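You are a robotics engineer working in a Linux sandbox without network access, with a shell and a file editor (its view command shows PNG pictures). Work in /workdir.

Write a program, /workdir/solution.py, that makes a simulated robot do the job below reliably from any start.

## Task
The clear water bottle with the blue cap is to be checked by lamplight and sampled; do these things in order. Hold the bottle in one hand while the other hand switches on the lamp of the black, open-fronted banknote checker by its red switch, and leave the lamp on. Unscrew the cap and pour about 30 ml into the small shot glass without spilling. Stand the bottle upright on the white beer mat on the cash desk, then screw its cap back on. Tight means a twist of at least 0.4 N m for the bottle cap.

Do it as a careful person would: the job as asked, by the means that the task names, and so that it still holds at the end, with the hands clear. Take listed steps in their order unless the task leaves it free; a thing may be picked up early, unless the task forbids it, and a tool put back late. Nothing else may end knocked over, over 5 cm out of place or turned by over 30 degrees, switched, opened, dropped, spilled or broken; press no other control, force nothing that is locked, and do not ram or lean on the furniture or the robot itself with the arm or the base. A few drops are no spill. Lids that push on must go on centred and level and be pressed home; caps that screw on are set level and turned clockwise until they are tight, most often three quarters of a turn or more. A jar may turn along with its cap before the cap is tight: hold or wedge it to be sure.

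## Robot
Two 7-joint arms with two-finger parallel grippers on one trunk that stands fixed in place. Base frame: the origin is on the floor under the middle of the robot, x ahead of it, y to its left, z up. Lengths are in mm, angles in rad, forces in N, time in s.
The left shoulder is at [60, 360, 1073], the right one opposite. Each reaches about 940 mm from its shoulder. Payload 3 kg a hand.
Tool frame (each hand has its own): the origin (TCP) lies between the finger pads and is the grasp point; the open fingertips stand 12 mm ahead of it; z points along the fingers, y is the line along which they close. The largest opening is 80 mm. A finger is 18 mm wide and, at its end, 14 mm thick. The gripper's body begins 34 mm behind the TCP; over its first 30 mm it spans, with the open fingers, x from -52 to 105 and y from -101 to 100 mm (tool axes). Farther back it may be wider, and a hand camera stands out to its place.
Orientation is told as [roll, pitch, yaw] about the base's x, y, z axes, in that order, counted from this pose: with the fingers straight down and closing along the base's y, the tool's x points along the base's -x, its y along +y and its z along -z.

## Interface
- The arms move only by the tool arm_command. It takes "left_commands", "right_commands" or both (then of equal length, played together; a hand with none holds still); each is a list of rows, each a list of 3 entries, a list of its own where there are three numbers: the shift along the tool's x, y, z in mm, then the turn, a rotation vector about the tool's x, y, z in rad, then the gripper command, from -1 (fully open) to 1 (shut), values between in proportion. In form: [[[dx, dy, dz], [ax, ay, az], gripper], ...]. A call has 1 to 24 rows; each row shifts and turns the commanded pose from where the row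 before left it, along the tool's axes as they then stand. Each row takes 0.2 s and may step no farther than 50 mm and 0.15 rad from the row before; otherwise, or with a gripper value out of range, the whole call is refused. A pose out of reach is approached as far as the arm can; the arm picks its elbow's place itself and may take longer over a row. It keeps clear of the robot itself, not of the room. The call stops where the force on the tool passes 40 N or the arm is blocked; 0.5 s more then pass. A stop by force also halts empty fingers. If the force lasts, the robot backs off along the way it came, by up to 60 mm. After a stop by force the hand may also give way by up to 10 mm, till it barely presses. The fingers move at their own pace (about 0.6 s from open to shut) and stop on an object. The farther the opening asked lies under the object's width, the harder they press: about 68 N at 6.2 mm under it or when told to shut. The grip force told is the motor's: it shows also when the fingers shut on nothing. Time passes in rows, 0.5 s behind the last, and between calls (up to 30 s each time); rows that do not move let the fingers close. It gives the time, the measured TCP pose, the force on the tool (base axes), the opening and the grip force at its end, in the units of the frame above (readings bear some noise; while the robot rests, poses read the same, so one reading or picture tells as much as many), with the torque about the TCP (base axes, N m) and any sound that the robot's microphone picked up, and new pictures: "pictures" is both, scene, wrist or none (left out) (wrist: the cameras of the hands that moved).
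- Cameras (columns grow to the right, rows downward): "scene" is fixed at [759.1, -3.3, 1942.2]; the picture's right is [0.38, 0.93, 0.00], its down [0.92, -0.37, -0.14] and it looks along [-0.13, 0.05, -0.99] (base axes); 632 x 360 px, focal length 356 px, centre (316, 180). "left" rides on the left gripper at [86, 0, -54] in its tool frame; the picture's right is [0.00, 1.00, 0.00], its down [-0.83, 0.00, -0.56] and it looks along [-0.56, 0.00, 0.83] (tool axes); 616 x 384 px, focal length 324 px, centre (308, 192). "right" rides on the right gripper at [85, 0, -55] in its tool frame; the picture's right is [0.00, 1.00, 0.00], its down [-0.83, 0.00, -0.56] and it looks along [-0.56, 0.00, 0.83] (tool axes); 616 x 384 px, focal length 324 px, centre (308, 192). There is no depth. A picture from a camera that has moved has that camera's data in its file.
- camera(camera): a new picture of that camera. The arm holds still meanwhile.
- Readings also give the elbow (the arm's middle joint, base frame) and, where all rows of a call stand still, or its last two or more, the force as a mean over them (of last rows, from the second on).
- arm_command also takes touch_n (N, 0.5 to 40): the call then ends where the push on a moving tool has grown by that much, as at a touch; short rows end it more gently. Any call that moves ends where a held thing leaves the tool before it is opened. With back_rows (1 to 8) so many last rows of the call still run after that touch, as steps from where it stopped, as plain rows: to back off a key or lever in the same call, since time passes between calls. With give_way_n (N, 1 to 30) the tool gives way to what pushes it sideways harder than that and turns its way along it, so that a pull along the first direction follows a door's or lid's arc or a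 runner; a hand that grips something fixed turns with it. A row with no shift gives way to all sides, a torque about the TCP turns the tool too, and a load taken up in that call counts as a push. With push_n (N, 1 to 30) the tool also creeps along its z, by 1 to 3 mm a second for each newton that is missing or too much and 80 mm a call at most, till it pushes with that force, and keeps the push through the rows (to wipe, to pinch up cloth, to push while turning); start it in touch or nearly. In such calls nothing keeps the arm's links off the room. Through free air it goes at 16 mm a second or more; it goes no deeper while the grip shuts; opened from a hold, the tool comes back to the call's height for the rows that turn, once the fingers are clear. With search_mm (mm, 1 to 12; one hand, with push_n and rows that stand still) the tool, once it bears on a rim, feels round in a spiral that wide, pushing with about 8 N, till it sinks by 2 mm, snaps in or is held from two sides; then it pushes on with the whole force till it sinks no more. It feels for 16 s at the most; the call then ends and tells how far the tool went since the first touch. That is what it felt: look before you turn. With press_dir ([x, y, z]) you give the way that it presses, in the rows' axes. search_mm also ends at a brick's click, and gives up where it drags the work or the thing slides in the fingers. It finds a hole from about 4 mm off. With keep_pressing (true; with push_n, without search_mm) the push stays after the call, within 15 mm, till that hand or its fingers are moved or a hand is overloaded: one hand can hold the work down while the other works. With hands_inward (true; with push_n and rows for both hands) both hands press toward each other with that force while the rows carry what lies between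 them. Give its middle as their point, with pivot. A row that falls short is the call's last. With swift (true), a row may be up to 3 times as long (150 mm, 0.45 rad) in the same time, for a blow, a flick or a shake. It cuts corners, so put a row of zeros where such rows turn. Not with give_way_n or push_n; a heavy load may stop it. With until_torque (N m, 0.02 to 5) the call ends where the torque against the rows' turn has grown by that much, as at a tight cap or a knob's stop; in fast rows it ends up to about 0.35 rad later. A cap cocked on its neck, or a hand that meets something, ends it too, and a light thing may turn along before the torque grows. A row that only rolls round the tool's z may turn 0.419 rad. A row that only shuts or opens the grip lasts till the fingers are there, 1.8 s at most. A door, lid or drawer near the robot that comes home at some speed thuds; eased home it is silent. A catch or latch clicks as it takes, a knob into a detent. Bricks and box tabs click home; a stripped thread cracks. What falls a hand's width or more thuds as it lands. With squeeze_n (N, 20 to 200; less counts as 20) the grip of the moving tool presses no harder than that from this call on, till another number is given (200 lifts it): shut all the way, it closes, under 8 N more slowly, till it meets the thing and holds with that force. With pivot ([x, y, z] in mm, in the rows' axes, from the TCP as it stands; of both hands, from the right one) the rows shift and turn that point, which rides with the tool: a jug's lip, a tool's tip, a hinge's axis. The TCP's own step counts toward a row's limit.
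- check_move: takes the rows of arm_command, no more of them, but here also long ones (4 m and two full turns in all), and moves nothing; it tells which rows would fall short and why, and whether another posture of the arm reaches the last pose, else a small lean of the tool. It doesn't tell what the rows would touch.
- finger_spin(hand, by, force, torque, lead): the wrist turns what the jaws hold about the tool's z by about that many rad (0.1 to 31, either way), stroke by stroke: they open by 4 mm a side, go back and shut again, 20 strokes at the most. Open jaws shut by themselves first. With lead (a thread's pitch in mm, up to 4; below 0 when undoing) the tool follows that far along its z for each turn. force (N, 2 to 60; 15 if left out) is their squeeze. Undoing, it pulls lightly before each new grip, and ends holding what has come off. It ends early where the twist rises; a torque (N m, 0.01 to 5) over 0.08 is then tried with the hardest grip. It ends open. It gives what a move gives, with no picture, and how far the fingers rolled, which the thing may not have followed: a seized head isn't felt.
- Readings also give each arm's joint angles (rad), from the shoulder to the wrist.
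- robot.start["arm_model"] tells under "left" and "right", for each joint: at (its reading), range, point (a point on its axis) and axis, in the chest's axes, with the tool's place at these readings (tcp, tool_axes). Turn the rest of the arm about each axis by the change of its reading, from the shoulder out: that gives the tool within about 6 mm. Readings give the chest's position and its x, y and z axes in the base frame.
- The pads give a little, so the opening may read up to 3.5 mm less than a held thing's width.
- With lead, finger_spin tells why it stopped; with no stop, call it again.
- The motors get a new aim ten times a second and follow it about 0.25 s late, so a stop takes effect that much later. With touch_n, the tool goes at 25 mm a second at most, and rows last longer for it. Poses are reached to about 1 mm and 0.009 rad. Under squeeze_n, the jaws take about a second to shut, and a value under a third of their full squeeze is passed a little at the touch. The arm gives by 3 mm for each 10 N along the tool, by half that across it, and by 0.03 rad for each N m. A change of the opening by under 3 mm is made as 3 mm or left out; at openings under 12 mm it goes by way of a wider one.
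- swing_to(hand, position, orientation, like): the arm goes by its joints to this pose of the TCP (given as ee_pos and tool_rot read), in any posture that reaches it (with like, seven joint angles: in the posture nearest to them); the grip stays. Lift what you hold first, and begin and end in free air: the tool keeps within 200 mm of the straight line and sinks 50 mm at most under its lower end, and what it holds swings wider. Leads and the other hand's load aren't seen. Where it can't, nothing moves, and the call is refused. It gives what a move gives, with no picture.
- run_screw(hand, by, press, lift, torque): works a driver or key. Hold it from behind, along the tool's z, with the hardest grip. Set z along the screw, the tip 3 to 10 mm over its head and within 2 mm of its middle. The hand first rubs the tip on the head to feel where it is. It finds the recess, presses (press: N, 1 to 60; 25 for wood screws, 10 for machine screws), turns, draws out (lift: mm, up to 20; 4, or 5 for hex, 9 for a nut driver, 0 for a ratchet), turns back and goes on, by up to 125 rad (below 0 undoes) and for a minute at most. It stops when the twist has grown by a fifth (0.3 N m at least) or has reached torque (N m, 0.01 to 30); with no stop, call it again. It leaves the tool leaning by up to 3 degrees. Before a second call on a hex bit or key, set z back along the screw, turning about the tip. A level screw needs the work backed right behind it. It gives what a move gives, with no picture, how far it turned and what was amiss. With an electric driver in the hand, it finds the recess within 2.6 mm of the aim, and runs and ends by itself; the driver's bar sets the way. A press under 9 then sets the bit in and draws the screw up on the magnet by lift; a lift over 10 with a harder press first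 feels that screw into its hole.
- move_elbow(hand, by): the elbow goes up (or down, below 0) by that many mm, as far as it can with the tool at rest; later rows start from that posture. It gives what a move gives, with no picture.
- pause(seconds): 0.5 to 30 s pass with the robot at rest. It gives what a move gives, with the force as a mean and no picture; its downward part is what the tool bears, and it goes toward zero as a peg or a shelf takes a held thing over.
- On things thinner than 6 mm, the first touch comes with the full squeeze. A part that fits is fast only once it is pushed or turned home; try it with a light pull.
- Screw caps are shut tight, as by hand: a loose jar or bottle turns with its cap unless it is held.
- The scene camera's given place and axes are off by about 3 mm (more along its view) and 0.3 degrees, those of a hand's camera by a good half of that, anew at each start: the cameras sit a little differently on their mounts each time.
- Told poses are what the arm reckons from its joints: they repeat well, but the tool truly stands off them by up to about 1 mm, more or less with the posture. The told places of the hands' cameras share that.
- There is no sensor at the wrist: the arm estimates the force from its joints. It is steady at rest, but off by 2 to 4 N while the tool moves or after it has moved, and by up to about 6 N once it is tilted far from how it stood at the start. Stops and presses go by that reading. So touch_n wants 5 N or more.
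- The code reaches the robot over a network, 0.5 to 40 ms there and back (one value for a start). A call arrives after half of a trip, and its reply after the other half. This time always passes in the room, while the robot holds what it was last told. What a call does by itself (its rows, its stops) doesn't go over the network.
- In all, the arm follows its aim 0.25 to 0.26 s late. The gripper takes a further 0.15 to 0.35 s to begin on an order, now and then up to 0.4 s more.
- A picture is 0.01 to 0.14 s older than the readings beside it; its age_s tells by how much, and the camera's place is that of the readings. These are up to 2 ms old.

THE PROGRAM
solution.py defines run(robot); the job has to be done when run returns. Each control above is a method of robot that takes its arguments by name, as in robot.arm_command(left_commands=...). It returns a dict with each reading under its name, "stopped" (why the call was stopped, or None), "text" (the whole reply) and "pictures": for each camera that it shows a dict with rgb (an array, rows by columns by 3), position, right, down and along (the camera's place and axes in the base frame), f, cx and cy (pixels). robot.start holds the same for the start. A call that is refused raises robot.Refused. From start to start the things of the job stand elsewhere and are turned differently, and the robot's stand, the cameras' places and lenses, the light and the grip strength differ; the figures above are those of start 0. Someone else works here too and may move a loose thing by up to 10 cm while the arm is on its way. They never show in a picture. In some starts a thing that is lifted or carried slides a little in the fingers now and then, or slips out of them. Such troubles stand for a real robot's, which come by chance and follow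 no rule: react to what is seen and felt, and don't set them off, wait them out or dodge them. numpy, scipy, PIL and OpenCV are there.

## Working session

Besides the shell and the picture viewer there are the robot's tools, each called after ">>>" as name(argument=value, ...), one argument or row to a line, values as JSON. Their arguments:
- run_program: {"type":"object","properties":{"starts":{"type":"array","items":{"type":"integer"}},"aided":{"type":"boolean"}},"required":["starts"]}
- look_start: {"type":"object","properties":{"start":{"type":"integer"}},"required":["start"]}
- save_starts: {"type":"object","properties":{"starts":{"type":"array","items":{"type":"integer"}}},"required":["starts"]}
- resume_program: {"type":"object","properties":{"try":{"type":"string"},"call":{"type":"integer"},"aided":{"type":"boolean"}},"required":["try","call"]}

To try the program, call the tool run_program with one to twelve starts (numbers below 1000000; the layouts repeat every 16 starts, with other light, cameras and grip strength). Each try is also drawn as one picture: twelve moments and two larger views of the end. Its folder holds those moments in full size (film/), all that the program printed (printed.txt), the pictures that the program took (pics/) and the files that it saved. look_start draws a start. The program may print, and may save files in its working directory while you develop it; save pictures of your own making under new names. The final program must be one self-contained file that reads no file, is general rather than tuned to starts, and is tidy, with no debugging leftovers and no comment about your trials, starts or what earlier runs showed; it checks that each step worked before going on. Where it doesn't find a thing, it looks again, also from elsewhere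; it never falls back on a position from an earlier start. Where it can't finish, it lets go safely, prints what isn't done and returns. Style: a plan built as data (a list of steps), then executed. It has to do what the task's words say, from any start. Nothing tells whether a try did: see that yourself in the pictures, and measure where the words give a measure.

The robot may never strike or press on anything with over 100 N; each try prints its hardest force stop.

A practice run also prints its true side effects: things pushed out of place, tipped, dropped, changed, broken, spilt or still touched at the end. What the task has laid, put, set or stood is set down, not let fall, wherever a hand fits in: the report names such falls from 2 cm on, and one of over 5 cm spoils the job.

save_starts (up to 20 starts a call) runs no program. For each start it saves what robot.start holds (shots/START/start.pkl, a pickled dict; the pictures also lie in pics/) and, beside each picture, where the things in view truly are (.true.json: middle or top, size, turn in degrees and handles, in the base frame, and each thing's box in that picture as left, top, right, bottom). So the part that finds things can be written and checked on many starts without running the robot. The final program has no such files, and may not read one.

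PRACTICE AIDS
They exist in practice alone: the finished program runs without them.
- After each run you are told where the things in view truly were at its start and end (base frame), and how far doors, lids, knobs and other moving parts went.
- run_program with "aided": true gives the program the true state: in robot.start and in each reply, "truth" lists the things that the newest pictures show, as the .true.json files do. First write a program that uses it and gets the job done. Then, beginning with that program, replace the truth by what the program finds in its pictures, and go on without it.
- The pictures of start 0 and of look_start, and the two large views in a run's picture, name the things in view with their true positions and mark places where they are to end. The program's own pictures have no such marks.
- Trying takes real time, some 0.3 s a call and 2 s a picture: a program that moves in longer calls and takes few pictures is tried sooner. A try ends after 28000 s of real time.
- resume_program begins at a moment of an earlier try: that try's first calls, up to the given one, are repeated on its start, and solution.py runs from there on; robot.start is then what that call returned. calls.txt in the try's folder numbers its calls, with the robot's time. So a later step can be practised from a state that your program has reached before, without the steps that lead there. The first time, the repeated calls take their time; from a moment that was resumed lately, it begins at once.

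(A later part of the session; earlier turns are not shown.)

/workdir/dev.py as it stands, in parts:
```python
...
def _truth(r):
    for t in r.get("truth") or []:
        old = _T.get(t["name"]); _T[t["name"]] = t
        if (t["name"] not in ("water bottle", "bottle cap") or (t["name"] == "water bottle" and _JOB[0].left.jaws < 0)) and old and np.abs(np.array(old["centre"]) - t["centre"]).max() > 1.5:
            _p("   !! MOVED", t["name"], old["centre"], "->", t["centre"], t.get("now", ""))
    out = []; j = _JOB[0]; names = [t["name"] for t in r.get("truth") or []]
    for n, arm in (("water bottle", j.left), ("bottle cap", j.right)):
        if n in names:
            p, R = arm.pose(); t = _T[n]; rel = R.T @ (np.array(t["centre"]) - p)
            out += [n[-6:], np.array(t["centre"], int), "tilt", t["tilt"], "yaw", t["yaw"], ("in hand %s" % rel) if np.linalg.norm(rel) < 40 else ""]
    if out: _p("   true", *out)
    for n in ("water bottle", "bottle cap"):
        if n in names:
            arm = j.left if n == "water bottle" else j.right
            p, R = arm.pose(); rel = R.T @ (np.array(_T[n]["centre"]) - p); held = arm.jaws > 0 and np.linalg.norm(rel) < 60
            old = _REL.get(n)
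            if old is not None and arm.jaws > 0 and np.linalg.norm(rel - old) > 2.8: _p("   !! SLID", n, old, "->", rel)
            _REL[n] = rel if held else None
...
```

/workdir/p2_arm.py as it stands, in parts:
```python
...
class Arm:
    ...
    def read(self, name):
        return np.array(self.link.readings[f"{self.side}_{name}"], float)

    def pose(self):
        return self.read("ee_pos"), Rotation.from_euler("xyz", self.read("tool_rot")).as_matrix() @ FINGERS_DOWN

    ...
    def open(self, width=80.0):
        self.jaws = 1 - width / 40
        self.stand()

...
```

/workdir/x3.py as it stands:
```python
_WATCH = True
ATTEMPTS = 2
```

```bash
cd /workdir
for s in 1 3 4 5 6 7 8 9 10 12 14 15; do echo == $s; grep -B2 "!! " runs/012_start$s/log.txt | grep -v "^--" | grep -v "^   true" | awk '/!!/{if($0!~/power switch/){print substr(p,1,110); print $0}; next}{p=$0}' | cut -c1-150; done
```

```text
== 1

   !! MOVED one-unit coin [600.0, 365.0, 901.0] -> [600.0, 400.0, 901.0] 

   !! MOVED brass token [640.0, 400.0, 901.0] -> [640.0, 435.0, 901.0] 

   !! MOVED two-unit coin [600.0, 435.0, 901.0] -> [600.0, 470.0, 901.0] 
1 t2.3 hold_bottle:487 arm_c l [ 561.4  317.1 1311. ] F [0. 0. 0.] Tz 0.0 w 79.9 79.9 q [ 0.  -0.1  0.1  1.6  
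   !! MOVED one-unit coin [600.0, 400.0, 901.0] -> [600.0, 365.0, 901.0] 
1 t2.3 hold_bottle:487 arm_c l [ 561.4  317.1 1311. ] F [0. 0. 0.] Tz 0.0 w 79.9 79.9 q [ 0.  -0.1  0.1  1.6  
   !! MOVED one-unit coin [600.0, 365.0, 901.0] -> [600.0, 400.0, 901.0] 
1 t2.3 hold_bottle:487 arm_c l [ 561.4  317.1 1311. ] F [0. 0. 0.] Tz 0.0 w 79.9 79.9 q [ 0.  -0.1  0.1  1.6  
   !! MOVED brass token [640.0, 435.0, 901.0] -> [640.0, 400.0, 901.0] 
1 t2.3 hold_bottle:487 arm_c l [ 561.4  317.1 1311. ] F [0. 0. 0.] Tz 0.0 w 79.9 79.9 q [ 0.  -0.1  0.1  1.6  
   !! MOVED two-unit coin [600.0, 470.0, 901.0] -> [600.0, 435.0, 901.0] 
1 t2.3 hold_bottle:487 arm_c l [ 561.4  317.1 1311. ] F [0. 0. 0.] Tz 0.0 w 79.9 79.9 q [ 0.  -0.1  0.1  1.6  
   !! MOVED brass token [640.0, 400.0, 901.0] -> [640.0, 435.0, 901.0] 
1 t2.3 hold_bottle:487 arm_c l [ 561.4  317.1 1311. ] F [0. 0. 0.] Tz 0.0 w 79.9 79.9 q [ 0.  -0.1  0.1  1.6  
   !! MOVED two-unit coin [600.0, 435.0, 901.0] -> [600.0, 470.0, 901.0] 
3 t5.3 hold_bottle:494 swing l [ 526.5  260.6 1329.7] F [ 3.4 -0.1  1. ] Tz -0.16 w 79.9 79.9 q [-0.  -0.6 -0.
   !! MOVED one-unit coin [600.0, 400.0, 901.0] -> [600.0, 365.0, 901.0] 
5 t6.8 hold_bottle:496 arm_c l [ 527.   260.3 1190. ] F [ 2.6 -2.1 -0.6] Tz -0.12 w 79.9 79.9 q [-0.  -0.4 -0.
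   !! MOVED one-unit coin [600.0, 365.0, 901.0] -> [600.0, 400.0, 901.0] 
5 t6.8 hold_bottle:496 arm_c l [ 527.   260.3 1190. ] F [ 2.6 -2.1 -0.6] Tz -0.12 w 79.9 79.9 q [-0.  -0.4 -0.
   !! MOVED brass token [640.0, 435.0, 901.0] -> [640.0, 400.0, 901.0] 
5 t6.8 hold_bottle:496 arm_c l [ 527.   260.3 1190. ] F [ 2.6 -2.1 -0.6] Tz -0.12 w 79.9 79.9 q [-0.  -0.4 -0.
   !! MOVED two-unit coin [600.0, 470.0, 901.0] -> [600.0, 435.0, 901.0] 
5 t6.8 hold_bottle:496 arm_c l [ 527.   260.3 1190. ] F [ 2.6 -2.1 -0.6] Tz -0.12 w 79.9 79.9 q [-0.  -0.4 -0.
   !! MOVED brass token [640.0, 400.0, 901.0] -> [640.0, 435.0, 901.0] 
5 t6.8 hold_bottle:496 arm_c l [ 527.   260.3 1190. ] F [ 2.6 -2.1 -0.6] Tz -0.12 w 79.9 79.9 q [-0.  -0.4 -0.
   !! MOVED two-unit coin [600.0, 435.0, 901.0] -> [600.0, 470.0, 901.0] 
7 hold_bottle:497 look left
   !! MOVED one-unit coin [600.0, 400.0, 901.0] -> [600.0, 365.0, 901.0] 
7 hold_bottle:497 look left
   !! MOVED one-unit coin [600.0, 365.0, 901.0] -> [600.0, 400.0, 901.0] 
7 hold_bottle:497 look left
   !! MOVED brass token [640.0, 435.0, 901.0] -> [640.0, 400.0, 901.0] 
7 hold_bottle:497 look left
   !! MOVED two-unit coin [600.0, 470.0, 901.0] -> [600.0, 435.0, 901.0] 
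7 hold_bottle:497 look left
   !! MOVED brass token [640.0, 400.0, 901.0] -> [640.0, 435.0, 901.0] 
7 hold_bottle:497 look left
   !! MOVED two-unit coin [600.0, 435.0, 901.0] -> [600.0, 470.0, 901.0] 
8 t9.0 hold_bottle:503 arm_c l [ 533.4  246.8 1017.9] F [4.8 0.  1.4] Tz -0.23 w 79.9 79.9 q [ 0.  -0.  -0.2  
   !! MOVED one-unit coin [600.0, 400.0, 901.0] -> [600.0, 365.0, 901.0] 
8 t9.0 hold_bottle:503 arm_c l [ 533.4  246.8 1017.9] F [4.8 0.  1.4] Tz -0.23 w 79.9 79.9 q [ 0.  -0.  -0.2  
   !! MOVED one-unit coin [600.0, 365.0, 901.0] -> [600.0, 400.0, 901.0] 
8 t9.0 hold_bottle:503 arm_c l [ 533.4  246.8 1017.9] F [4.8 0.  1.4] Tz -0.23 w 79.9 79.9 q [ 0.  -0.  -0.2  
   !! MOVED brass token [640.0, 435.0, 901.0] -> [640.0, 400.0, 901.0] 
8 t9.0 hold_bottle:503 arm_c l [ 533.4  246.8 1017.9] F [4.8 0.  1.4] Tz -0.23 w 79.9 79.9 q [ 0.  -0.  -0.2  
   !! MOVED two-unit coin [600.0, 470.0, 901.0] -> [600.0, 435.0, 901.0] 
8 t9.0 hold_bottle:503 arm_c l [ 533.4  246.8 1017.9] F [4.8 0.  1.4] Tz -0.23 w 79.9 79.9 q [ 0.  -0.  -0.2  
   !! MOVED brass token [640.0, 400.0, 901.0] -> [640.0, 435.0, 901.0] 
8 t9.0 hold_bottle:503 arm_c l [ 533.4  246.8 1017.9] F [4.8 0.  1.4] Tz -0.23 w 79.9 79.9 q [ 0.  -0.  -0.2  
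   !! MOVED two-unit coin [600.0, 435.0, 901.0] -> [600.0, 470.0, 901.0] 
10 hold_bottle:504 look left
   !! MOVED one-unit coin [600.0, 400.0, 901.0] -> [600.0, 365.0, 901.0] 
10 hold_bottle:504 look left
   !! MOVED one-unit coin [600.0, 365.0, 901.0] -> [600.0, 400.0, 901.0] 
10 hold_bottle:504 look left
   !! MOVED brass token [640.0, 435.0, 901.0] -> [640.0, 400.0, 901.0] 
10 hold_bottle:504 look left
   !! MOVED two-unit coin [600.0, 470.0, 901.0] -> [600.0, 435.0, 901.0] 
10 hold_bottle:504 look left
   !! MOVED brass token [640.0, 400.0, 901.0] -> [640.0, 435.0, 901.0] 
10 hold_bottle:504 look left
   !! MOVED two-unit coin [600.0, 435.0, 901.0] -> [600.0, 470.0, 901.0] 
11 t10.0 hold_bottle:503 arm_c l [ 549.4  215.1 1018.6] F [ 3.6  0.1 -0.4] Tz -0.08 w 79.9 79.9 q [ 0.1  0.  -
   !! MOVED one-unit coin [600.0, 400.0, 901.0] -> [600.0, 365.0, 901.0] 
11 t10.0 hold_bottle:503 arm_c l [ 549.4  215.1 1018.6] F [ 3.6  0.1 -0.4] Tz -0.08 w 79.9 79.9 q [ 0.1  0.  -
   !! MOVED one-unit coin [600.0, 365.0, 901.0] -> [600.0, 400.0, 901.0] 
11 t10.0 hold_bottle:503 arm_c l [ 549.4  215.1 1018.6] F [ 3.6  0.1 -0.4] Tz -0.08 w 79.9 79.9 q [ 0.1  0.  -
   !! MOVED brass token [640.0, 435.0, 901.0] -> [640.0, 400.0, 901.0] 
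11 t10.0 hold_bottle:503 arm_c l [ 549.4  215.1 1018.6] F [ 3.6  0.1 -0.4] Tz -0.08 w 79.9 79.9 q [ 0.1  0.  -
   !! MOVED two-unit coin [600.0, 470.0, 901.0] -> [600.0, 435.0, 901.0] 
11 t10.0 hold_bottle:503 arm_c l [ 549.4  215.1 1018.6] F [ 3.6  0.1 -0.4] Tz -0.08 w 79.9 79.9 q [ 0.1  0.  -
   !! MOVED brass token [640.0, 400.0, 901.0] -> [640.0, 435.0, 901.0] 
11 t10.0 hold_bottle:503 arm_c l [ 549.4  215.1 1018.6] F [ 3.6  0.1 -0.4] Tz -0.08 w 79.9 79.9 q [ 0.1  0.  -
   !! MOVED two-unit coin [600.0, 435.0, 901.0] -> [600.0, 470.0, 901.0] 
13 hold_bottle:504 look left
   !! MOVED one-unit coin [600.0, 400.0, 901.0] -> [600.0, 365.0, 901.0] 
13 hold_bottle:504 look left
   !! MOVED one-unit coin [600.0, 365.0, 901.0] -> [600.0, 400.0, 901.0] 
13 hold_bottle:504 look left
   !! MOVED brass token [640.0, 435.0, 901.0] -> [640.0, 400.0, 901.0] 
13 hold_bottle:504 look left
   !! MOVED two-unit coin [600.0, 470.0, 901.0] -> [600.0, 435.0, 901.0] 
13 hold_bottle:504 look left
   !! MOVED brass token [640.0, 400.0, 901.0] -> [640.0, 435.0, 901.0] 
13 hold_bottle:504 look left
   !! MOVED two-unit coin [600.0, 435.0, 901.0] -> [600.0, 470.0, 901.0] 
14 t11.8 hold_bottle:507 arm_c l [ 581.8  154.6 1018. ] F [ 1.9 -0.7  0.1] Tz 0.08 w 79.9 79.9 q [ 0.1  0.1 -0
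   !! MOVED one-unit coin [600.0, 400.0, 901.0] -> [600.0, 365.0, 901.0] 
14 t11.8 hold_bottle:507 arm_c l [ 581.8  154.6 1018. ] F [ 1.9 -0.7  0.1] Tz 0.08 w 79.9 79.9 q [ 0.1  0.1 -0
   !! MOVED one-unit coin [600.0, 365.0, 901.0] -> [600.0, 400.0, 901.0] 
14 t11.8 hold_bottle:507 arm_c l [ 581.8  154.6 1018. ] F [ 1.9 -0.7  0.1] Tz 0.08 w 79.9 79.9 q [ 0.1  0.1 -0
   !! MOVED brass token [640.0, 435.0, 901.0] -> [640.0, 400.0, 901.0] 
14 t11.8 hold_bottle:507 arm_c l [ 581.8  154.6 1018. ] F [ 1.9 -0.7  0.1] Tz 0.08 w 79.9 79.9 q [ 0.1  0.1 -0
   !! MOVED two-unit coin [600.0, 470.0, 901.0] -> [600.0, 435.0, 901.0] 
14 t11.8 hold_bottle:507 arm_c l [ 581.8  154.6 1018. ] F [ 1.9 -0.7  0.1] Tz 0.08 w 79.9 79.9 q [ 0.1  0.1 -0
   !! MOVED brass token [640.0, 400.0, 901.0] -> [640.0, 435.0, 901.0] 
14 t11.8 hold_bottle:507 arm_c l [ 581.8  154.6 1018. ] F [ 1.9 -0.7  0.1] Tz 0.08 w 79.9 79.9 q [ 0.1  0.1 -0
   !! MOVED two-unit coin [600.0, 435.0, 901.0] -> [600.0, 470.0, 901.0] 
16 t13.0 hold_bottle:508 arm_c l [ 582.4  154.8 1018.4] F [ 3.9 -0.2  1.1] Tz -0.07 w 68.6 79.9 q [ 0.1  0.1 -
   !! MOVED one-unit coin [600.0, 400.0, 901.0] -> [600.0, 365.0, 901.0] 
16 t13.0 hold_bottle:508 arm_c l [ 582.4  154.8 1018.4] F [ 3.9 -0.2  1.1] Tz -0.07 w 68.6 79.9 q [ 0.1  0.1 -
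   !! MOVED one-unit coin [600.0, 365.0, 901.0] -> [600.0, 400.0, 901.0] 
16 t13.0 hold_bottle:508 arm_c l [ 582.4  154.8 1018.4] F [ 3.9 -0.2  1.1] Tz -0.07 w 68.6 79.9 q [ 0.1  0.1 -
   !! MOVED brass token [640.0, 435.0, 901.0] -> [640.0, 400.0, 901.0] 
16 t13.0 hold_bottle:508 arm_c l [ 582.4  154.8 1018.4] F [ 3.9 -0.2  1.1] Tz -0.07 w 68.6 79.9 q [ 0.1  0.1 -
   !! MOVED two-unit coin [600.0, 470.0, 901.0] -> [600.0, 435.0, 901.0] 
16 t13.0 hold_bottle:508 arm_c l [ 582.4  154.8 1018.4] F [ 3.9 -0.2  1.1] Tz -0.07 w 68.6 79.9 q [ 0.1  0.1 -
   !! MOVED brass token [640.0, 400.0, 901.0] -> [640.0, 435.0, 901.0] 
16 t13.0 hold_bottle:508 arm_c l [ 582.4  154.8 1018.4] F [ 3.9 -0.2  1.1] Tz -0.07 w 68.6 79.9 q [ 0.1  0.1 -
   !! MOVED two-unit coin [600.0, 435.0, 901.0] -> [600.0, 470.0, 901.0] 
18 t14.5 hold_bottle:511 arm_c l [ 582.1  155.1 1041.2] F [ 2.6 -0.3 -5.5] Tz -0.13 w 68.4 79.9 q [ 0.1  0.1 -
   !! MOVED one-unit coin [600.0, 400.0, 901.0] -> [600.0, 365.0, 901.0] 
18 t14.5 hold_bottle:511 arm_c l [ 582.1  155.1 1041.2] F [ 2.6 -0.3 -5.5] Tz -0.13 w 68.4 79.9 q [ 0.1  0.1 -
   !! MOVED one-unit coin [600.0, 365.0, 901.0] -> [600.0, 400.0, 901.0] 
18 t14.5 hold_bottle:511 arm_c l [ 582.1  155.1 1041.2] F [ 2.6 -0.3 -5.5] Tz -0.13 w 68.4 79.9 q [ 0.1  0.1 -
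   !! MOVED brass token [640.0, 435.0, 901.0] -> [640.0, 400.0, 901.0] 
18 t14.5 hold_bottle:511 arm_c l [ 582.1  155.1 1041.2] F [ 2.6 -0.3 -5.5] Tz -0.13 w 68.4 79.9 q [ 0.1  0.1 -
   !! MOVED two-unit coin [600.0, 470.0, 901.0] -> [600.0, 435.0, 901.0] 
18 t14.5 hold_bottle:511 arm_c l [ 582.1  155.1 1041.2] F [ 2.6 -0.3 -5.5] Tz -0.13 w 68.4 79.9 q [ 0.1  0.1 -
   !! MOVED brass token [640.0, 400.0, 901.0] -> [640.0, 435.0, 901.0] 
18 t14.5 hold_bottle:511 arm_c l [ 582.1  155.1 1041.2] F [ 2.6 -0.3 -5.5] Tz -0.13 w 68.4 79.9 q [ 0.1  0.1 -
   !! MOVED two-unit coin [600.0, 435.0, 901.0] -> [600.0, 470.0, 901.0] 
18 t14.5 hold_bottle:511 arm_c l [ 582.1  155.1 1041.2] F [ 2.6 -0.3 -5.5] Tz -0.13 w 68.4 79.9 q [ 0.1  0.1 -
   !! SLID water bottle [ 0.6 -0.1  3.2] -> [-18.2   0.7   3.1]
20 t17.2 light_lamp:539 swing r [ 848.8 -102.4 1134.7] F [-0.9  1.  -2.6] Tz -0.17 w 68.4 79.9 q [ 0.8  0.6 -0
   !! MOVED one-unit coin [600.0, 400.0, 901.0] -> [600.0, 365.0, 901.0] 
== 3
5 t6.6 hold_bottle:496 arm_c l [ 561.8  208.4 1190.9] F [ 0.4  0.5 -0.2] Tz 0.03 w 79.9 79.9 q [ 0.1 -0.3 -0.1
   !! MOVED one-unit coin [600.0, 315.0, 901.0] -> [600.0, 350.0, 901.0] 
5 t6.6 hold_bottle:496 arm_c l [ 561.8  208.4 1190.9] F [ 0.4  0.5 -0.2] Tz 0.03 w 79.9 79.9 q [ 0.1 -0.3 -0.1
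   !! MOVED brass token [640.0, 350.0, 901.0] -> [640.0, 385.0, 901.0] 
5 t6.6 hold_bottle:496 arm_c l [ 561.8  208.4 1190.9] F [ 0.4  0.5 -0.2] Tz 0.03 w 79.9 79.9 q [ 0.1 -0.3 -0.1
   !! MOVED two-unit coin [600.0, 385.0, 901.0] -> [600.0, 420.0, 901.0] 
7 hold_bottle:497 look left
   !! MOVED one-unit coin [600.0, 350.0, 901.0] -> [600.0, 315.0, 901.0] 
7 hold_bottle:497 look left
   !! MOVED brass token [640.0, 385.0, 901.0] -> [640.0, 350.0, 901.0] 
8 t8.8 hold_bottle:503 arm_c l [ 562.1  198.2 1017. ] F [1.  2.7 1.8] Tz -0.12 w 79.9 79.9 q [ 0.1  0.1 -0.1  
   !! MOVED two-unit coin [600.0, 420.0, 901.0] -> [600.0, 385.0, 901.0] 
8 t8.8 hold_bottle:503 arm_c l [ 562.1  198.2 1017. ] F [1.  2.7 1.8] Tz -0.12 w 79.9 79.9 q [ 0.1  0.1 -0.1  
   !! MOVED brass token [640.0, 350.0, 901.0] -> [640.0, 385.0, 901.0] 
8 t8.8 hold_bottle:503 arm_c l [ 562.1  198.2 1017. ] F [1.  2.7 1.8] Tz -0.12 w 79.9 79.9 q [ 0.1  0.1 -0.1  
   !! MOVED two-unit coin [600.0, 385.0, 901.0] -> [600.0, 420.0, 901.0] 
10 hold_bottle:504 look left
   !! MOVED brass token [640.0, 385.0, 901.0] -> [640.0, 350.0, 901.0] 
10 hold_bottle:504 look left
   !! MOVED two-unit coin [600.0, 420.0, 901.0] -> [600.0, 385.0, 901.0] 
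10 hold_bottle:504 look left
   !! MOVED brass token [640.0, 350.0, 901.0] -> [640.0, 385.0, 901.0] 
10 hold_bottle:504 look left
   !! MOVED two-unit coin [600.0, 385.0, 901.0] -> [600.0, 420.0, 901.0] 
11 t9.8 hold_bottle:503 arm_c l [ 576.9  165.4 1017.9] F [ 1.1  1.4 -0.6] Tz -0.02 w 79.9 79.9 q [ 0.2  0.1 -0
   !! MOVED one-unit coin [600.0, 315.0, 901.0] -> [600.0, 350.0, 901.0] 
11 t9.8 hold_bottle:503 arm_c l [ 576.9  165.4 1017.9] F [ 1.1  1.4 -0.6] Tz -0.02 w 79.9 79.9 q [ 0.2  0.1 -0
   !! MOVED brass token [640.0, 385.0, 901.0] -> [640.0, 350.0, 901.0] 
11 t9.8 hold_bottle:503 arm_c l [ 576.9  165.4 1017.9] F [ 1.1  1.4 -0.6] Tz -0.02 w 79.9 79.9 q [ 0.2  0.1 -0
   !! MOVED two-unit coin [600.0, 420.0, 901.0] -> [600.0, 385.0, 901.0] 
11 t9.8 hold_bottle:503 arm_c l [ 576.9  165.4 1017.9] F [ 1.1  1.4 -0.6] Tz -0.02 w 79.9 79.9 q [ 0.2  0.1 -0
   !! MOVED brass token [640.0, 350.0, 901.0] -> [640.0, 385.0, 901.0] 
11 t9.8 hold_bottle:503 arm_c l [ 576.9  165.4 1017.9] F [ 1.1  1.4 -0.6] Tz -0.02 w 79.9 79.9 q [ 0.2  0.1 -0
   !! MOVED two-unit coin [600.0, 385.0, 901.0] -> [600.0, 420.0, 901.0] 
13 hold_bottle:504 look left
   !! MOVED one-unit coin [600.0, 350.0, 901.0] -> [600.0, 315.0, 901.0] 
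13 hold_bottle:504 look left
   !! MOVED one-unit coin [600.0, 315.0, 901.0] -> [600.0, 350.0, 901.0] 
13 hold_bottle:504 look left
   !! MOVED brass token [640.0, 385.0, 901.0] -> [640.0, 350.0, 901.0] 
13 hold_bottle:504 look left
   !! MOVED two-unit coin [600.0, 420.0, 901.0] -> [600.0, 385.0, 901.0] 
13 hold_bottle:504 look left
   !! MOVED brass token [640.0, 350.0, 901.0] -> [640.0, 385.0, 901.0] 
13 hold_bottle:504 look left
   !! MOVED two-unit coin [600.0, 385.0, 901.0] -> [600.0, 420.0, 901.0] 
14 t11.6 hold_bottle:507 arm_c l [ 605.4  103.1 1018.3] F [1.4 1.1 0.5] Tz -0.07 w 79.9 79.9 q [ 0.2  0.2 -0. 
   !! MOVED one-unit coin [600.0, 350.0, 901.0] -> [600.0, 315.0, 901.0] 
14 t11.6 hold_bottle:507 arm_c l [ 605.4  103.1 1018.3] F [1.4 1.1 0.5] Tz -0.07 w 79.9 79.9 q [ 0.2  0.2 -0. 
   !! MOVED brass token [640.0, 385.0, 901.0] -> [640.0, 350.0, 901.0] 
14 t11.6 hold_bottle:507 arm_c l [ 605.4  103.1 1018.3] F [1.4 1.1 0.5] Tz -0.07 w 79.9 79.9 q [ 0.2  0.2 -0. 
   !! MOVED brass token [640.0, 350.0, 901.0] -> [640.0, 385.0, 901.0] 
16 t12.8 hold_bottle:508 arm_c l [ 605.6  103.3 1018.5] F [2.4 0.4 0.2] Tz -0.04 w 67.8 79.9 q [ 0.2  0.2 -0. 
   !! MOVED brass token [640.0, 385.0, 901.0] -> [640.0, 350.0, 901.0] 
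16 t12.8 hold_bottle:508 arm_c l [ 605.6  103.3 1018.5] F [2.4 0.4 0.2] Tz -0.04 w 67.8 79.9 q [ 0.2  0.2 -0. 
   !! MOVED brass token [640.0, 350.0, 901.0] -> [640.0, 385.0, 901.0] 
18 t14.1 hold_bottle:511 arm_c l [ 605.4  103.1 1041.8] F [ 0.4 -0.1 -5.2] Tz 0.07 w 67.8 79.9 q [ 0.2  0.1 -0
   !! MOVED brass token [640.0, 385.0, 901.0] -> [640.0, 350.0, 901.0] 
18 t14.1 hold_bottle:511 arm_c l [ 605.4  103.1 1041.8] F [ 0.4 -0.1 -5.2] Tz 0.07 w 67.8 79.9 q [ 0.2  0.1 -0
   !! MOVED brass token [640.0, 350.0, 901.0] -> [640.0, 385.0, 901.0] 
197 stand_on_mat:682 look right
   !! MOVED brass token [640.0, 385.0, 901.0] -> [640.0, 350.0, 901.0] 
197 stand_on_mat:682 look right
   !! MOVED one-unit coin [600.0, 315.0, 901.0] -> [600.0, 350.0, 901.0] 
198 t140.7 stand_on_mat:678 arm_c r [ 530.6 -102.1 1200. ] F [-1.1 -0.6 -0.6] Tz -0.1 w 67.8 31.6 q [ 0.4 -0.1
< truncated lines 199-801 >
....
   !! MOVED brass token [640.0, 400.0, 901.0] -> [640.0, 435.0, 901.0] 
8 t9.0 hold_bottle:503 arm_c l [ 528.5  233.4 1019.2] F [-0.2  1.4 -0.1] Tz -0.13 w 80.1 80.1 q [ 0.  -0.  -0.
   !! MOVED two-unit coin [600.0, 435.0, 901.0] -> [600.0, 470.0, 901.0] 
10 hold_bottle:504 look left
   !! MOVED one-unit coin [600.0, 400.0, 901.0] -> [600.0, 365.0, 901.0] 
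10 hold_bottle:504 look left
   !! MOVED one-unit coin [600.0, 365.0, 901.0] -> [600.0, 400.0, 901.0] 
10 hold_bottle:504 look left
   !! MOVED brass token [640.0, 435.0, 901.0] -> [640.0, 400.0, 901.0] 
10 hold_bottle:504 look left
   !! MOVED two-unit coin [600.0, 470.0, 901.0] -> [600.0, 435.0, 901.0] 
10 hold_bottle:504 look left
   !! MOVED brass token [640.0, 400.0, 901.0] -> [640.0, 435.0, 901.0] 
10 hold_bottle:504 look left
   !! MOVED two-unit coin [600.0, 435.0, 901.0] -> [600.0, 470.0, 901.0] 
11 t9.9 hold_bottle:503 arm_c l [ 544.4  201.1 1017.5] F [0.3 1.7 0. ] Tz -0.18 w 80.1 80.1 q [ 0.1  0.  -0.1 
   !! MOVED one-unit coin [600.0, 400.0, 901.0] -> [600.0, 365.0, 901.0] 
11 t9.9 hold_bottle:503 arm_c l [ 544.4  201.1 1017.5] F [0.3 1.7 0. ] Tz -0.18 w 80.1 80.1 q [ 0.1  0.  -0.1 
   !! MOVED one-unit coin [600.0, 365.0, 901.0] -> [600.0, 400.0, 901.0] 
11 t9.9 hold_bottle:503 arm_c l [ 544.4  201.1 1017.5] F [0.3 1.7 0. ] Tz -0.18 w 80.1 80.1 q [ 0.1  0.  -0.1 
   !! MOVED brass token [640.0, 435.0, 901.0] -> [640.0, 400.0, 901.0] 
11 t9.9 hold_bottle:503 arm_c l [ 544.4  201.1 1017.5] F [0.3 1.7 0. ] Tz -0.18 w 80.1 80.1 q [ 0.1  0.  -0.1 
   !! MOVED two-unit coin [600.0, 470.0, 901.0] -> [600.0, 435.0, 901.0] 
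11 t9.9 hold_bottle:503 arm_c l [ 544.4  201.1 1017.5] F [0.3 1.7 0. ] Tz -0.18 w 80.1 80.1 q [ 0.1  0.  -0.1 
   !! MOVED brass token [640.0, 400.0, 901.0] -> [640.0, 435.0, 901.0] 
11 t9.9 hold_bottle:503 arm_c l [ 544.4  201.1 1017.5] F [0.3 1.7 0. ] Tz -0.18 w 80.1 80.1 q [ 0.1  0.  -0.1 
   !! MOVED two-unit coin [600.0, 435.0, 901.0] -> [600.0, 470.0, 901.0] 
13 hold_bottle:504 look left
   !! MOVED one-unit coin [600.0, 400.0, 901.0] -> [600.0, 365.0, 901.0] 
13 hold_bottle:504 look left
   !! MOVED one-unit coin [600.0, 365.0, 901.0] -> [600.0, 400.0, 901.0] 
13 hold_bottle:504 look left
   !! MOVED brass token [640.0, 435.0, 901.0] -> [640.0, 400.0, 901.0] 
13 hold_bottle:504 look left
   !! MOVED two-unit coin [600.0, 470.0, 901.0] -> [600.0, 435.0, 901.0] 
13 hold_bottle:504 look left
   !! MOVED brass token [640.0, 400.0, 901.0] -> [640.0, 435.0, 901.0] 
13 hold_bottle:504 look left
   !! MOVED two-unit coin [600.0, 435.0, 901.0] -> [600.0, 470.0, 901.0] 
14 t11.7 hold_bottle:507 arm_c l [ 574.8  140.9 1017.7] F [-0.9  1.4 -1. ] Tz -0.06 w 80.1 80.1 q [ 0.2  0.1 -
   !! MOVED one-unit coin [600.0, 400.0, 901.0] -> [600.0, 365.0, 901.0] 
14 t11.7 hold_bottle:507 arm_c l [ 574.8  140.9 1017.7] F [-0.9  1.4 -1. ] Tz -0.06 w 80.1 80.1 q [ 0.2  0.1 -
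   !! MOVED one-unit coin [600.0, 365.0, 901.0] -> [600.0, 400.0, 901.0] 
14 t11.7 hold_bottle:507 arm_c l [ 574.8  140.9 1017.7] F [-0.9  1.4 -1. ] Tz -0.06 w 80.1 80.1 q [ 0.2  0.1 -
   !! MOVED brass token [640.0, 435.0, 901.0] -> [640.0, 400.0, 901.0] 
14 t11.7 hold_bottle:507 arm_c l [ 574.8  140.9 1017.7] F [-0.9  1.4 -1. ] Tz -0.06 w 80.1 80.1 q [ 0.2  0.1 -
   !! MOVED two-unit coin [600.0, 470.0, 901.0] -> [600.0, 435.0, 901.0] 
14 t11.7 hold_bottle:507 arm_c l [ 574.8  140.9 1017.7] F [-0.9  1.4 -1. ] Tz -0.06 w 80.1 80.1 q [ 0.2  0.1 -
   !! MOVED brass token [640.0, 400.0, 901.0] -> [640.0, 435.0, 901.0] 
14 t11.7 hold_bottle:507 arm_c l [ 574.8  140.9 1017.7] F [-0.9  1.4 -1. ] Tz -0.06 w 80.1 80.1 q [ 0.2  0.1 -
   !! MOVED two-unit coin [600.0, 435.0, 901.0] -> [600.0, 470.0, 901.0] 
16 t12.8 hold_bottle:508 arm_c l [ 574.7  140.8 1017.9] F [-1.   1.2 -0.2] Tz -0.1 w 68.6 80.1 q [ 0.2  0.1 -0
   !! MOVED one-unit coin [600.0, 400.0, 901.0] -> [600.0, 365.0, 901.0] 
16 t12.8 hold_bottle:508 arm_c l [ 574.7  140.8 1017.9] F [-1.   1.2 -0.2] Tz -0.1 w 68.6 80.1 q [ 0.2  0.1 -0
   !! MOVED one-unit coin [600.0, 365.0, 901.0] -> [600.0, 400.0, 901.0] 
16 t12.8 hold_bottle:508 arm_c l [ 574.7  140.8 1017.9] F [-1.   1.2 -0.2] Tz -0.1 w 68.6 80.1 q [ 0.2  0.1 -0
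   !! MOVED brass token [640.0, 435.0, 901.0] -> [640.0, 400.0, 901.0] 
16 t12.8 hold_bottle:508 arm_c l [ 574.7  140.8 1017.9] F [-1.   1.2 -0.2] Tz -0.1 w 68.6 80.1 q [ 0.2  0.1 -0
   !! MOVED two-unit coin [600.0, 470.0, 901.0] -> [600.0, 435.0, 901.0] 
16 t12.8 hold_bottle:508 arm_c l [ 574.7  140.8 1017.9] F [-1.   1.2 -0.2] Tz -0.1 w 68.6 80.1 q [ 0.2  0.1 -0
   !! MOVED brass token [640.0, 400.0, 901.0] -> [640.0, 435.0, 901.0] 
16 t12.8 hold_bottle:508 arm_c l [ 574.7  140.8 1017.9] F [-1.   1.2 -0.2] Tz -0.1 w 68.6 80.1 q [ 0.2  0.1 -0
   !! MOVED two-unit coin [600.0, 435.0, 901.0] -> [600.0, 470.0, 901.0] 
18 t14.3 hold_bottle:511 arm_c l [ 575.5  141.  1041.8] F [ 0.1  0.4 -6. ] Tz -0.17 w 68.6 80.1 q [ 0.2  0.  -
   !! MOVED one-unit coin [600.0, 400.0, 901.0] -> [600.0, 365.0, 901.0] 
18 t14.3 hold_bottle:511 arm_c l [ 575.5  141.  1041.8] F [ 0.1  0.4 -6. ] Tz -0.17 w 68.6 80.1 q [ 0.2  0.  -
   !! MOVED one-unit coin [600.0, 365.0, 901.0] -> [600.0, 400.0, 901.0] 
18 t14.3 hold_bottle:511 arm_c l [ 575.5  141.  1041.8] F [ 0.1  0.4 -6. ] Tz -0.17 w 68.6 80.1 q [ 0.2  0.  -
   !! MOVED brass token [640.0, 435.0, 901.0] -> [640.0, 400.0, 901.0] 
18 t14.3 hold_bottle:511 arm_c l [ 575.5  141.  1041.8] F [ 0.1  0.4 -6. ] Tz -0.17 w 68.6 80.1 q [ 0.2  0.  -
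   !! MOVED two-unit coin [600.0, 470.0, 901.0] -> [600.0, 435.0, 901.0] 
18 t14.3 hold_bottle:511 arm_c l [ 575.5  141.  1041.8] F [ 0.1  0.4 -6. ] Tz -0.17 w 68.6 80.1 q [ 0.2  0.  -
   !! MOVED brass token [640.0, 400.0, 901.0] -> [640.0, 435.0, 901.0] 
18 t14.3 hold_bottle:511 arm_c l [ 575.5  141.  1041.8] F [ 0.1  0.4 -6. ] Tz -0.17 w 68.6 80.1 q [ 0.2  0.  -
   !! MOVED two-unit coin [600.0, 435.0, 901.0] -> [600.0, 470.0, 901.0] 
194 t146.2 stand_on_mat:687 arm_c l [ 601.1 -175.6 1020.3] F [-0.3 -0.8  0.2] Tz 0.0 w 79.4 31.5 q [0.4 0.6 0.
   !! MOVED water bottle [602.0, -182.0, 1022.0] -> [603.0, -187.0, 1021.0] 
== 15
5 t6.9 hold_bottle:496 arm_c l [ 498.4  308.6 1190.5] F [-0.4 -1.9 -1.2] Tz 0.32 w 80.0 80.0 q [-0.1 -0.5 -0.2
   !! MOVED one-unit coin [600.0, 415.0, 901.0] -> [600.0, 450.0, 901.0] 
5 t6.9 hold_bottle:496 arm_c l [ 498.4  308.6 1190.5] F [-0.4 -1.9 -1.2] Tz 0.32 w 80.0 80.0 q [-0.1 -0.5 -0.2
   !! MOVED brass token [640.0, 450.0, 901.0] -> [640.0, 485.0, 901.0] 
5 t6.9 hold_bottle:496 arm_c l [ 498.4  308.6 1190.5] F [-0.4 -1.9 -1.2] Tz 0.32 w 80.0 80.0 q [-0.1 -0.5 -0.2
   !! MOVED two-unit coin [600.0, 485.0, 901.0] -> [600.0, 520.0, 901.0] 
7 hold_bottle:497 look left
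   !! MOVED one-unit coin [600.0, 450.0, 901.0] -> [600.0, 415.0, 901.0] 
7 hold_bottle:497 look left
   !! MOVED one-unit coin [600.0, 415.0, 901.0] -> [600.0, 450.0, 901.0] 
7 hold_bottle:497 look left
   !! MOVED brass token [640.0, 485.0, 901.0] -> [640.0, 450.0, 901.0] 
7 hold_bottle:497 look left
   !! MOVED two-unit coin [600.0, 520.0, 901.0] -> [600.0, 485.0, 901.0] 
7 hold_bottle:497 look left
   !! MOVED brass token [640.0, 450.0, 901.0] -> [640.0, 485.0, 901.0] 
7 hold_bottle:497 look left
   !! MOVED two-unit coin [600.0, 485.0, 901.0] -> [600.0, 520.0, 901.0] 
8 t8.8 hold_bottle:503 arm_c l [ 504.4  300.3 1018.3] F [-1.  -1.  -0.8] Tz 0.16 w 80.0 80.0 q [-0.1 -0.1 -0.2
   !! MOVED one-unit coin [600.0, 450.0, 901.0] -> [600.0, 415.0, 901.0] 
8 t8.8 hold_bottle:503 arm_c l [ 504.4  300.3 1018.3] F [-1.  -1.  -0.8] Tz 0.16 w 80.0 80.0 q [-0.1 -0.1 -0.2
   !! MOVED one-unit coin [600.0, 415.0, 901.0] -> [600.0, 450.0, 901.0] 
8 t8.8 hold_bottle:503 arm_c l [ 504.4  300.3 1018.3] F [-1.  -1.  -0.8] Tz 0.16 w 80.0 80.0 q [-0.1 -0.1 -0.2
   !! MOVED brass token [640.0, 485.0, 901.0] -> [640.0, 450.0, 901.0] 
8 t8.8 hold_bottle:503 arm_c l [ 504.4  300.3 1018.3] F [-1.  -1.  -0.8] Tz 0.16 w 80.0 80.0 q [-0.1 -0.1 -0.2
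   !! MOVED two-unit coin [600.0, 520.0, 901.0] -> [600.0, 485.0, 901.0] 
8 t8.8 hold_bottle:503 arm_c l [ 504.4  300.3 1018.3] F [-1.  -1.  -0.8] Tz 0.16 w 80.0 80.0 q [-0.1 -0.1 -0.2
   !! MOVED brass token [640.0, 450.0, 901.0] -> [640.0, 485.0, 901.0] 
8 t8.8 hold_bottle:503 arm_c l [ 504.4  300.3 1018.3] F [-1.  -1.  -0.8] Tz 0.16 w 80.0 80.0 q [-0.1 -0.1 -0.2
   !! MOVED two-unit coin [600.0, 485.0, 901.0] -> [600.0, 520.0, 901.0] 
10 hold_bottle:504 look left
   !! MOVED one-unit coin [600.0, 450.0, 901.0] -> [600.0, 415.0, 901.0] 
10 hold_bottle:504 look left
   !! MOVED one-unit coin [600.0, 415.0, 901.0] -> [600.0, 450.0, 901.0] 
10 hold_bottle:504 look left
   !! MOVED brass token [640.0, 485.0, 901.0] -> [640.0, 450.0, 901.0] 
10 hold_bottle:504 look left
   !! MOVED two-unit coin [600.0, 520.0, 901.0] -> [600.0, 485.0, 901.0] 
10 hold_bottle:504 look left
   !! MOVED brass token [640.0, 450.0, 901.0] -> [640.0, 485.0, 901.0] 
10 hold_bottle:504 look left
   !! MOVED two-unit coin [600.0, 485.0, 901.0] -> [600.0, 520.0, 901.0] 
11 t9.8 hold_bottle:503 arm_c l [ 525.1  271.1 1017. ] F [-0.7 -1.6 -2.8] Tz 0.07 w 80.0 80.0 q [-0.  -0.1 -0.
   !! MOVED one-unit coin [600.0, 450.0, 901.0] -> [600.0, 415.0, 901.0] 
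11 t9.8 hold_bottle:503 arm_c l [ 525.1  271.1 1017. ] F [-0.7 -1.6 -2.8] Tz 0.07 w 80.0 80.0 q [-0.  -0.1 -0.
   !! MOVED one-unit coin [600.0, 415.0, 901.0] -> [600.0, 450.0, 901.0] 
11 t9.8 hold_bottle:503 arm_c l [ 525.1  271.1 1017. ] F [-0.7 -1.6 -2.8] Tz 0.07 w 80.0 80.0 q [-0.  -0.1 -0.
   !! MOVED brass token [640.0, 485.0, 901.0] -> [640.0, 450.0, 901.0] 
11 t9.8 hold_bottle:503 arm_c l [ 525.1  271.1 1017. ] F [-0.7 -1.6 -2.8] Tz 0.07 w 80.0 80.0 q [-0.  -0.1 -0.
   !! MOVED two-unit coin [600.0, 520.0, 901.0] -> [600.0, 485.0, 901.0] 
11 t9.8 hold_bottle:503 arm_c l [ 525.1  271.1 1017. ] F [-0.7 -1.6 -2.8] Tz 0.07 w 80.0 80.0 q [-0.  -0.1 -0.
   !! MOVED brass token [640.0, 450.0, 901.0] -> [640.0, 485.0, 901.0] 
11 t9.8 hold_bottle:503 arm_c l [ 525.1  271.1 1017. ] F [-0.7 -1.6 -2.8] Tz 0.07 w 80.0 80.0 q [-0.  -0.1 -0.
   !! MOVED two-unit coin [600.0, 485.0, 901.0] -> [600.0, 520.0, 901.0] 
13 hold_bottle:504 look left
   !! MOVED one-unit coin [600.0, 450.0, 901.0] -> [600.0, 415.0, 901.0] 
13 hold_bottle:504 look left
   !! MOVED one-unit coin [600.0, 415.0, 901.0] -> [600.0, 450.0, 901.0] 
13 hold_bottle:504 look left
   !! MOVED brass token [640.0, 485.0, 901.0] -> [640.0, 450.0, 901.0] 
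13 hold_bottle:504 look left
   !! MOVED two-unit coin [600.0, 520.0, 901.0] -> [600.0, 485.0, 901.0] 
13 hold_bottle:504 look left
   !! MOVED brass token [640.0, 450.0, 901.0] -> [640.0, 485.0, 901.0] 
13 hold_bottle:504 look left
   !! MOVED two-unit coin [600.0, 485.0, 901.0] -> [600.0, 520.0, 901.0] 
14 t11.5 hold_bottle:507 arm_c l [ 562.3  213.7 1018.2] F [-1.2 -1.  -0.8] Tz 0.16 w 80.0 80.0 q [ 0.1  0.  -0
   !! MOVED one-unit coin [600.0, 450.0, 901.0] -> [600.0, 415.0, 901.0] 
14 t11.5 hold_bottle:507 arm_c l [ 562.3  213.7 1018.2] F [-1.2 -1.  -0.8] Tz 0.16 w 80.0 80.0 q [ 0.1  0.  -0
   !! MOVED one-unit coin [600.0, 415.0, 901.0] -> [600.0, 450.0, 901.0] 
14 t11.5 hold_bottle:507 arm_c l [ 562.3  213.7 1018.2] F [-1.2 -1.  -0.8] Tz 0.16 w 80.0 80.0 q [ 0.1  0.  -0
   !! MOVED brass token [640.0, 485.0, 901.0] -> [640.0, 450.0, 901.0] 
14 t11.5 hold_bottle:507 arm_c l [ 562.3  213.7 1018.2] F [-1.2 -1.  -0.8] Tz 0.16 w 80.0 80.0 q [ 0.1  0.  -0
   !! MOVED two-unit coin [600.0, 520.0, 901.0] -> [600.0, 485.0, 901.0] 
14 t11.5 hold_bottle:507 arm_c l [ 562.3  213.7 1018.2] F [-1.2 -1.  -0.8] Tz 0.16 w 80.0 80.0 q [ 0.1  0.  -0
   !! MOVED brass token [640.0, 450.0, 901.0] -> [640.0, 485.0, 901.0] 
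14 t11.5 hold_bottle:507 arm_c l [ 562.3  213.7 1018.2] F [-1.2 -1.  -0.8] Tz 0.16 w 80.0 80.0 q [ 0.1  0.  -0
   !! MOVED two-unit coin [600.0, 485.0, 901.0] -> [600.0, 520.0, 901.0] 
16 t12.8 hold_bottle:508 arm_c l [ 562.2  213.9 1018.5] F [-1.2 -2.1 -2. ] Tz 0.25 w 68.1 80.0 q [ 0.1  0.  -0
   !! MOVED one-unit coin [600.0, 450.0, 901.0] -> [600.0, 415.0, 901.0] 
16 t12.8 hold_bottle:508 arm_c l [ 562.2  213.9 1018.5] F [-1.2 -2.1 -2. ] Tz 0.25 w 68.1 80.0 q [ 0.1  0.  -0
   !! MOVED one-unit coin [600.0, 415.0, 901.0] -> [600.0, 450.0, 901.0] 
16 t12.8 hold_bottle:508 arm_c l [ 562.2  213.9 1018.5] F [-1.2 -2.1 -2. ] Tz 0.25 w 68.1 80.0 q [ 0.1  0.  -0
   !! MOVED brass token [640.0, 485.0, 901.0] -> [640.0, 450.0, 901.0] 
16 t12.8 hold_bottle:508 arm_c l [ 562.2  213.9 1018.5] F [-1.2 -2.1 -2. ] Tz 0.25 w 68.1 80.0 q [ 0.1  0.  -0
   !! MOVED two-unit coin [600.0, 520.0, 901.0] -> [600.0, 485.0, 901.0] 
16 t12.8 hold_bottle:508 arm_c l [ 562.2  213.9 1018.5] F [-1.2 -2.1 -2. ] Tz 0.25 w 68.1 80.0 q [ 0.1  0.  -0
   !! MOVED brass token [640.0, 450.0, 901.0] -> [640.0, 485.0, 901.0] 
16 t12.8 hold_bottle:508 arm_c l [ 562.2  213.9 1018.5] F [-1.2 -2.1 -2. ] Tz 0.25 w 68.1 80.0 q [ 0.1  0.  -0
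   !! MOVED two-unit coin [600.0, 485.0, 901.0] -> [600.0, 520.0, 901.0] 
18 t14.2 hold_bottle:511 arm_c l [ 562.9  214.4 1041.9] F [ 0.  -1.1 -7.1] Tz -0.08 w 68.1 80.0 q [ 0.1 -0.  -
   !! MOVED one-unit coin [600.0, 450.0, 901.0] -> [600.0, 415.0, 901.0] 
18 t14.2 hold_bottle:511 arm_c l [ 562.9  214.4 1041.9] F [ 0.  -1.1 -7.1] Tz -0.08 w 68.1 80.0 q [ 0.1 -0.  -
   !! MOVED one-unit coin [600.0, 415.0, 901.0] -> [600.0, 450.0, 901.0] 
18 t14.2 hold_bottle:511 arm_c l [ 562.9  214.4 1041.9] F [ 0.  -1.1 -7.1] Tz -0.08 w 68.1 80.0 q [ 0.1 -0.  -
   !! MOVED brass token [640.0, 485.0, 901.0] -> [640.0, 450.0, 901.0] 
18 t14.2 hold_bottle:511 arm_c l [ 562.9  214.4 1041.9] F [ 0.  -1.1 -7.1] Tz -0.08 w 68.1 80.0 q [ 0.1 -0.  -
   !! MOVED two-unit coin [600.0, 520.0, 901.0] -> [600.0, 485.0, 901.0] 
18 t14.2 hold_bottle:511 arm_c l [ 562.9  214.4 1041.9] F [ 0.  -1.1 -7.1] Tz -0.08 w 68.1 80.0 q [ 0.1 -0.  -
   !! MOVED brass token [640.0, 450.0, 901.0] -> [640.0, 485.0, 901.0] 
18 t14.2 hold_bottle:511 arm_c l [ 562.9  214.4 1041.9] F [ 0.  -1.1 -7.1] Tz -0.08 w 68.1 80.0 q [ 0.1 -0.  -
   !! MOVED two-unit coin [600.0, 485.0, 901.0] -> [600.0, 520.0, 901.0] 
20 t16.9 light_lamp:539 swing r [ 855.2  -52.9 1134.3] F [4.6 0.7 0.3] Tz 0.17 w 68.0 80.0 q [ 0.7  0.7 -0.4  
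   !! MOVED one-unit coin [600.0, 450.0, 901.0] -> [600.0, 415.0, 901.0] 
233 t179.4 clear_hands:728 arm_c l [ 565.7  160.7 1019.8] F [ 1.7 -2.7 -0.5] Tz -0.11 w 80.0 56.4 q [-0.   0.2
   !! MOVED one-unit coin [600.0, 415.0, 901.0] -> [600.0, 450.0, 901.0] 
233 t179.4 clear_hands:728 arm_c l [ 565.7  160.7 1019.8] F [ 1.7 -2.7 -0.5] Tz -0.11 w 80.0 56.4 q [-0.   0.2
   !! MOVED brass token [640.0, 485.0, 901.0] -> [640.0, 450.0, 901.0] 
233 t179.4 clear_hands:728 arm_c l [ 565.7  160.7 1019.8] F [ 1.7 -2.7 -0.5] Tz -0.11 w 80.0 56.4 q [-0.   0.2
   !! MOVED two-unit coin [600.0, 520.0, 901.0] -> [600.0, 485.0, 901.0] 
233 t179.4 clear_hands:728 arm_c l [ 565.7  160.7 1019.8] F [ 1.7 -2.7 -0.5] Tz -0.11 w 80.0 56.4 q [-0.   0.2
   !! MOVED brass token [640.0, 450.0, 901.0] -> [640.0, 485.0, 901.0] 
```

```bash
cd /workdir && sed -i '/MOVED.*\(coin\|token\)/d' runs/012_start*/log.txt && python3 - <<'E'
s=open('dev.py').read()
s=s.replace('''        old = _T.get(t["name"]); _T''','''        if "coin" in t["name"] or "token" in t["name"]: continue
        old = _T.get(t["name"]); _T''')
open('dev.py','w').write(s)
E
cat > ev.sh <<'E'
#!/bin/bash
# ev.sh RUN : slides and moves per start
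for d in runs/$1_start*; do echo "== $d"; grep -v "^   true\|^    " $d/log.txt | awk '/!!/{if($0!~/power switch/){split(p,a," "); print a[1],a[2],a[3],$0}; next}{p=$0}' | sed 's/  */ /g' | cut -c1-150 | head -${2:-8}; done
E
cat > lg.sh <<'E'
#!/bin/bash
# lg.sh RUN_startN FROM TO : compact log between call numbers
awk -v a=$2 -v b=$3 '/^[0-9]/{n=$1} n>=a&&n<=b' runs/$1/log.txt | sed -e 's/stopped in row/ROW/' -e 's/; the commanded pose.*//' -e 's/ q \[.* \([-0-9.]*\) *\] / q7 \1 /' -e 's/ arm_c / /' -e 's/  */ /g' -e 's/le cap/cap/' -e 's/\.0 / /g'| awk '/^ true/{printf " |%s",$0; next}{printf "\n%s",$0}' | cut -c1-${4:-260} | head -70; echo
E
chmod +x ev.sh lg.sh; ./ev.sh 012 | head -70
```

```text
== runs/012_start1
18 t14.5 hold_bottle:511 !! SLID water bottle [ 0.6 -0.1 3.2] -> [-18.2 0.7 3.1]
== runs/012_start10
18 t16.0 hold_bottle:511 !! SLID water bottle [1.5 0.3 2.1] -> [-21.3 0.5 12.4]
48 t44.3 unscrew:578/carry:526 !! MOVED beer mat [649.0, 29.0, 901.0] -> [646.0, 26.0, 901.0] 
== runs/012_start12
196 t142.7 stand_on_mat:687 !! MOVED water bottle [600.0, 24.0, 1022.0] -> [600.0, 18.0, 1021.0] 
== runs/012_start14
194 t146.2 stand_on_mat:687 !! MOVED water bottle [602.0, -182.0, 1022.0] -> [603.0, -187.0, 1021.0] 
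== runs/012_start15
== runs/012_start3
212 t151.1 stand_on_mat:687 !! MOVED water bottle [643.0, -15.0, 1022.0] -> [637.0, -19.0, 1021.0] 
== runs/012_start4
194 t141.2 stand_on_mat:687 !! MOVED water bottle [610.0, 8.0, 1022.0] -> [611.0, 4.0, 1021.0] 
== runs/012_start5
== runs/012_start6
200 t147.8 stand_on_mat:687 !! MOVED water bottle [642.0, 21.0, 1021.0] -> [641.0, 19.0, 1021.0] 
== runs/012_start7
81 t76.2 pour:652/bring_to_glass:622 !! SLID bottle cap [0.9 1.2 7.2] -> [ 1. 0.2 10. ]
90 t85.5 pour:652/bring_to_glass:627/carry:526 !! SLID water bottle [ 0.5 -0. 4.4] -> [-9.3 -0.1 4.7]
95 t90.0 pour:652/bring_to_glass:630/tilt_to:613 !! SLID water bottle [-9.2 0.3 4.6] -> [-10.2 0.3 9.1]
219 t157.6 stand_on_mat:687 !! MOVED water bottle [605.0, -81.0, 1022.0] -> [599.0, -81.0, 1021.0] 
223 t159.9 stand_on_mat:690 !! MOVED beer mat [605.0, -76.0, 901.0] -> [612.0, -76.0, 901.0] 
261 t194.1 clear_hands:727 !! MOVED water bottle [605.0, -82.0, 1021.0] -> [607.0, -81.0, 1021.0] 
== runs/012_start8
== runs/012_start9
```

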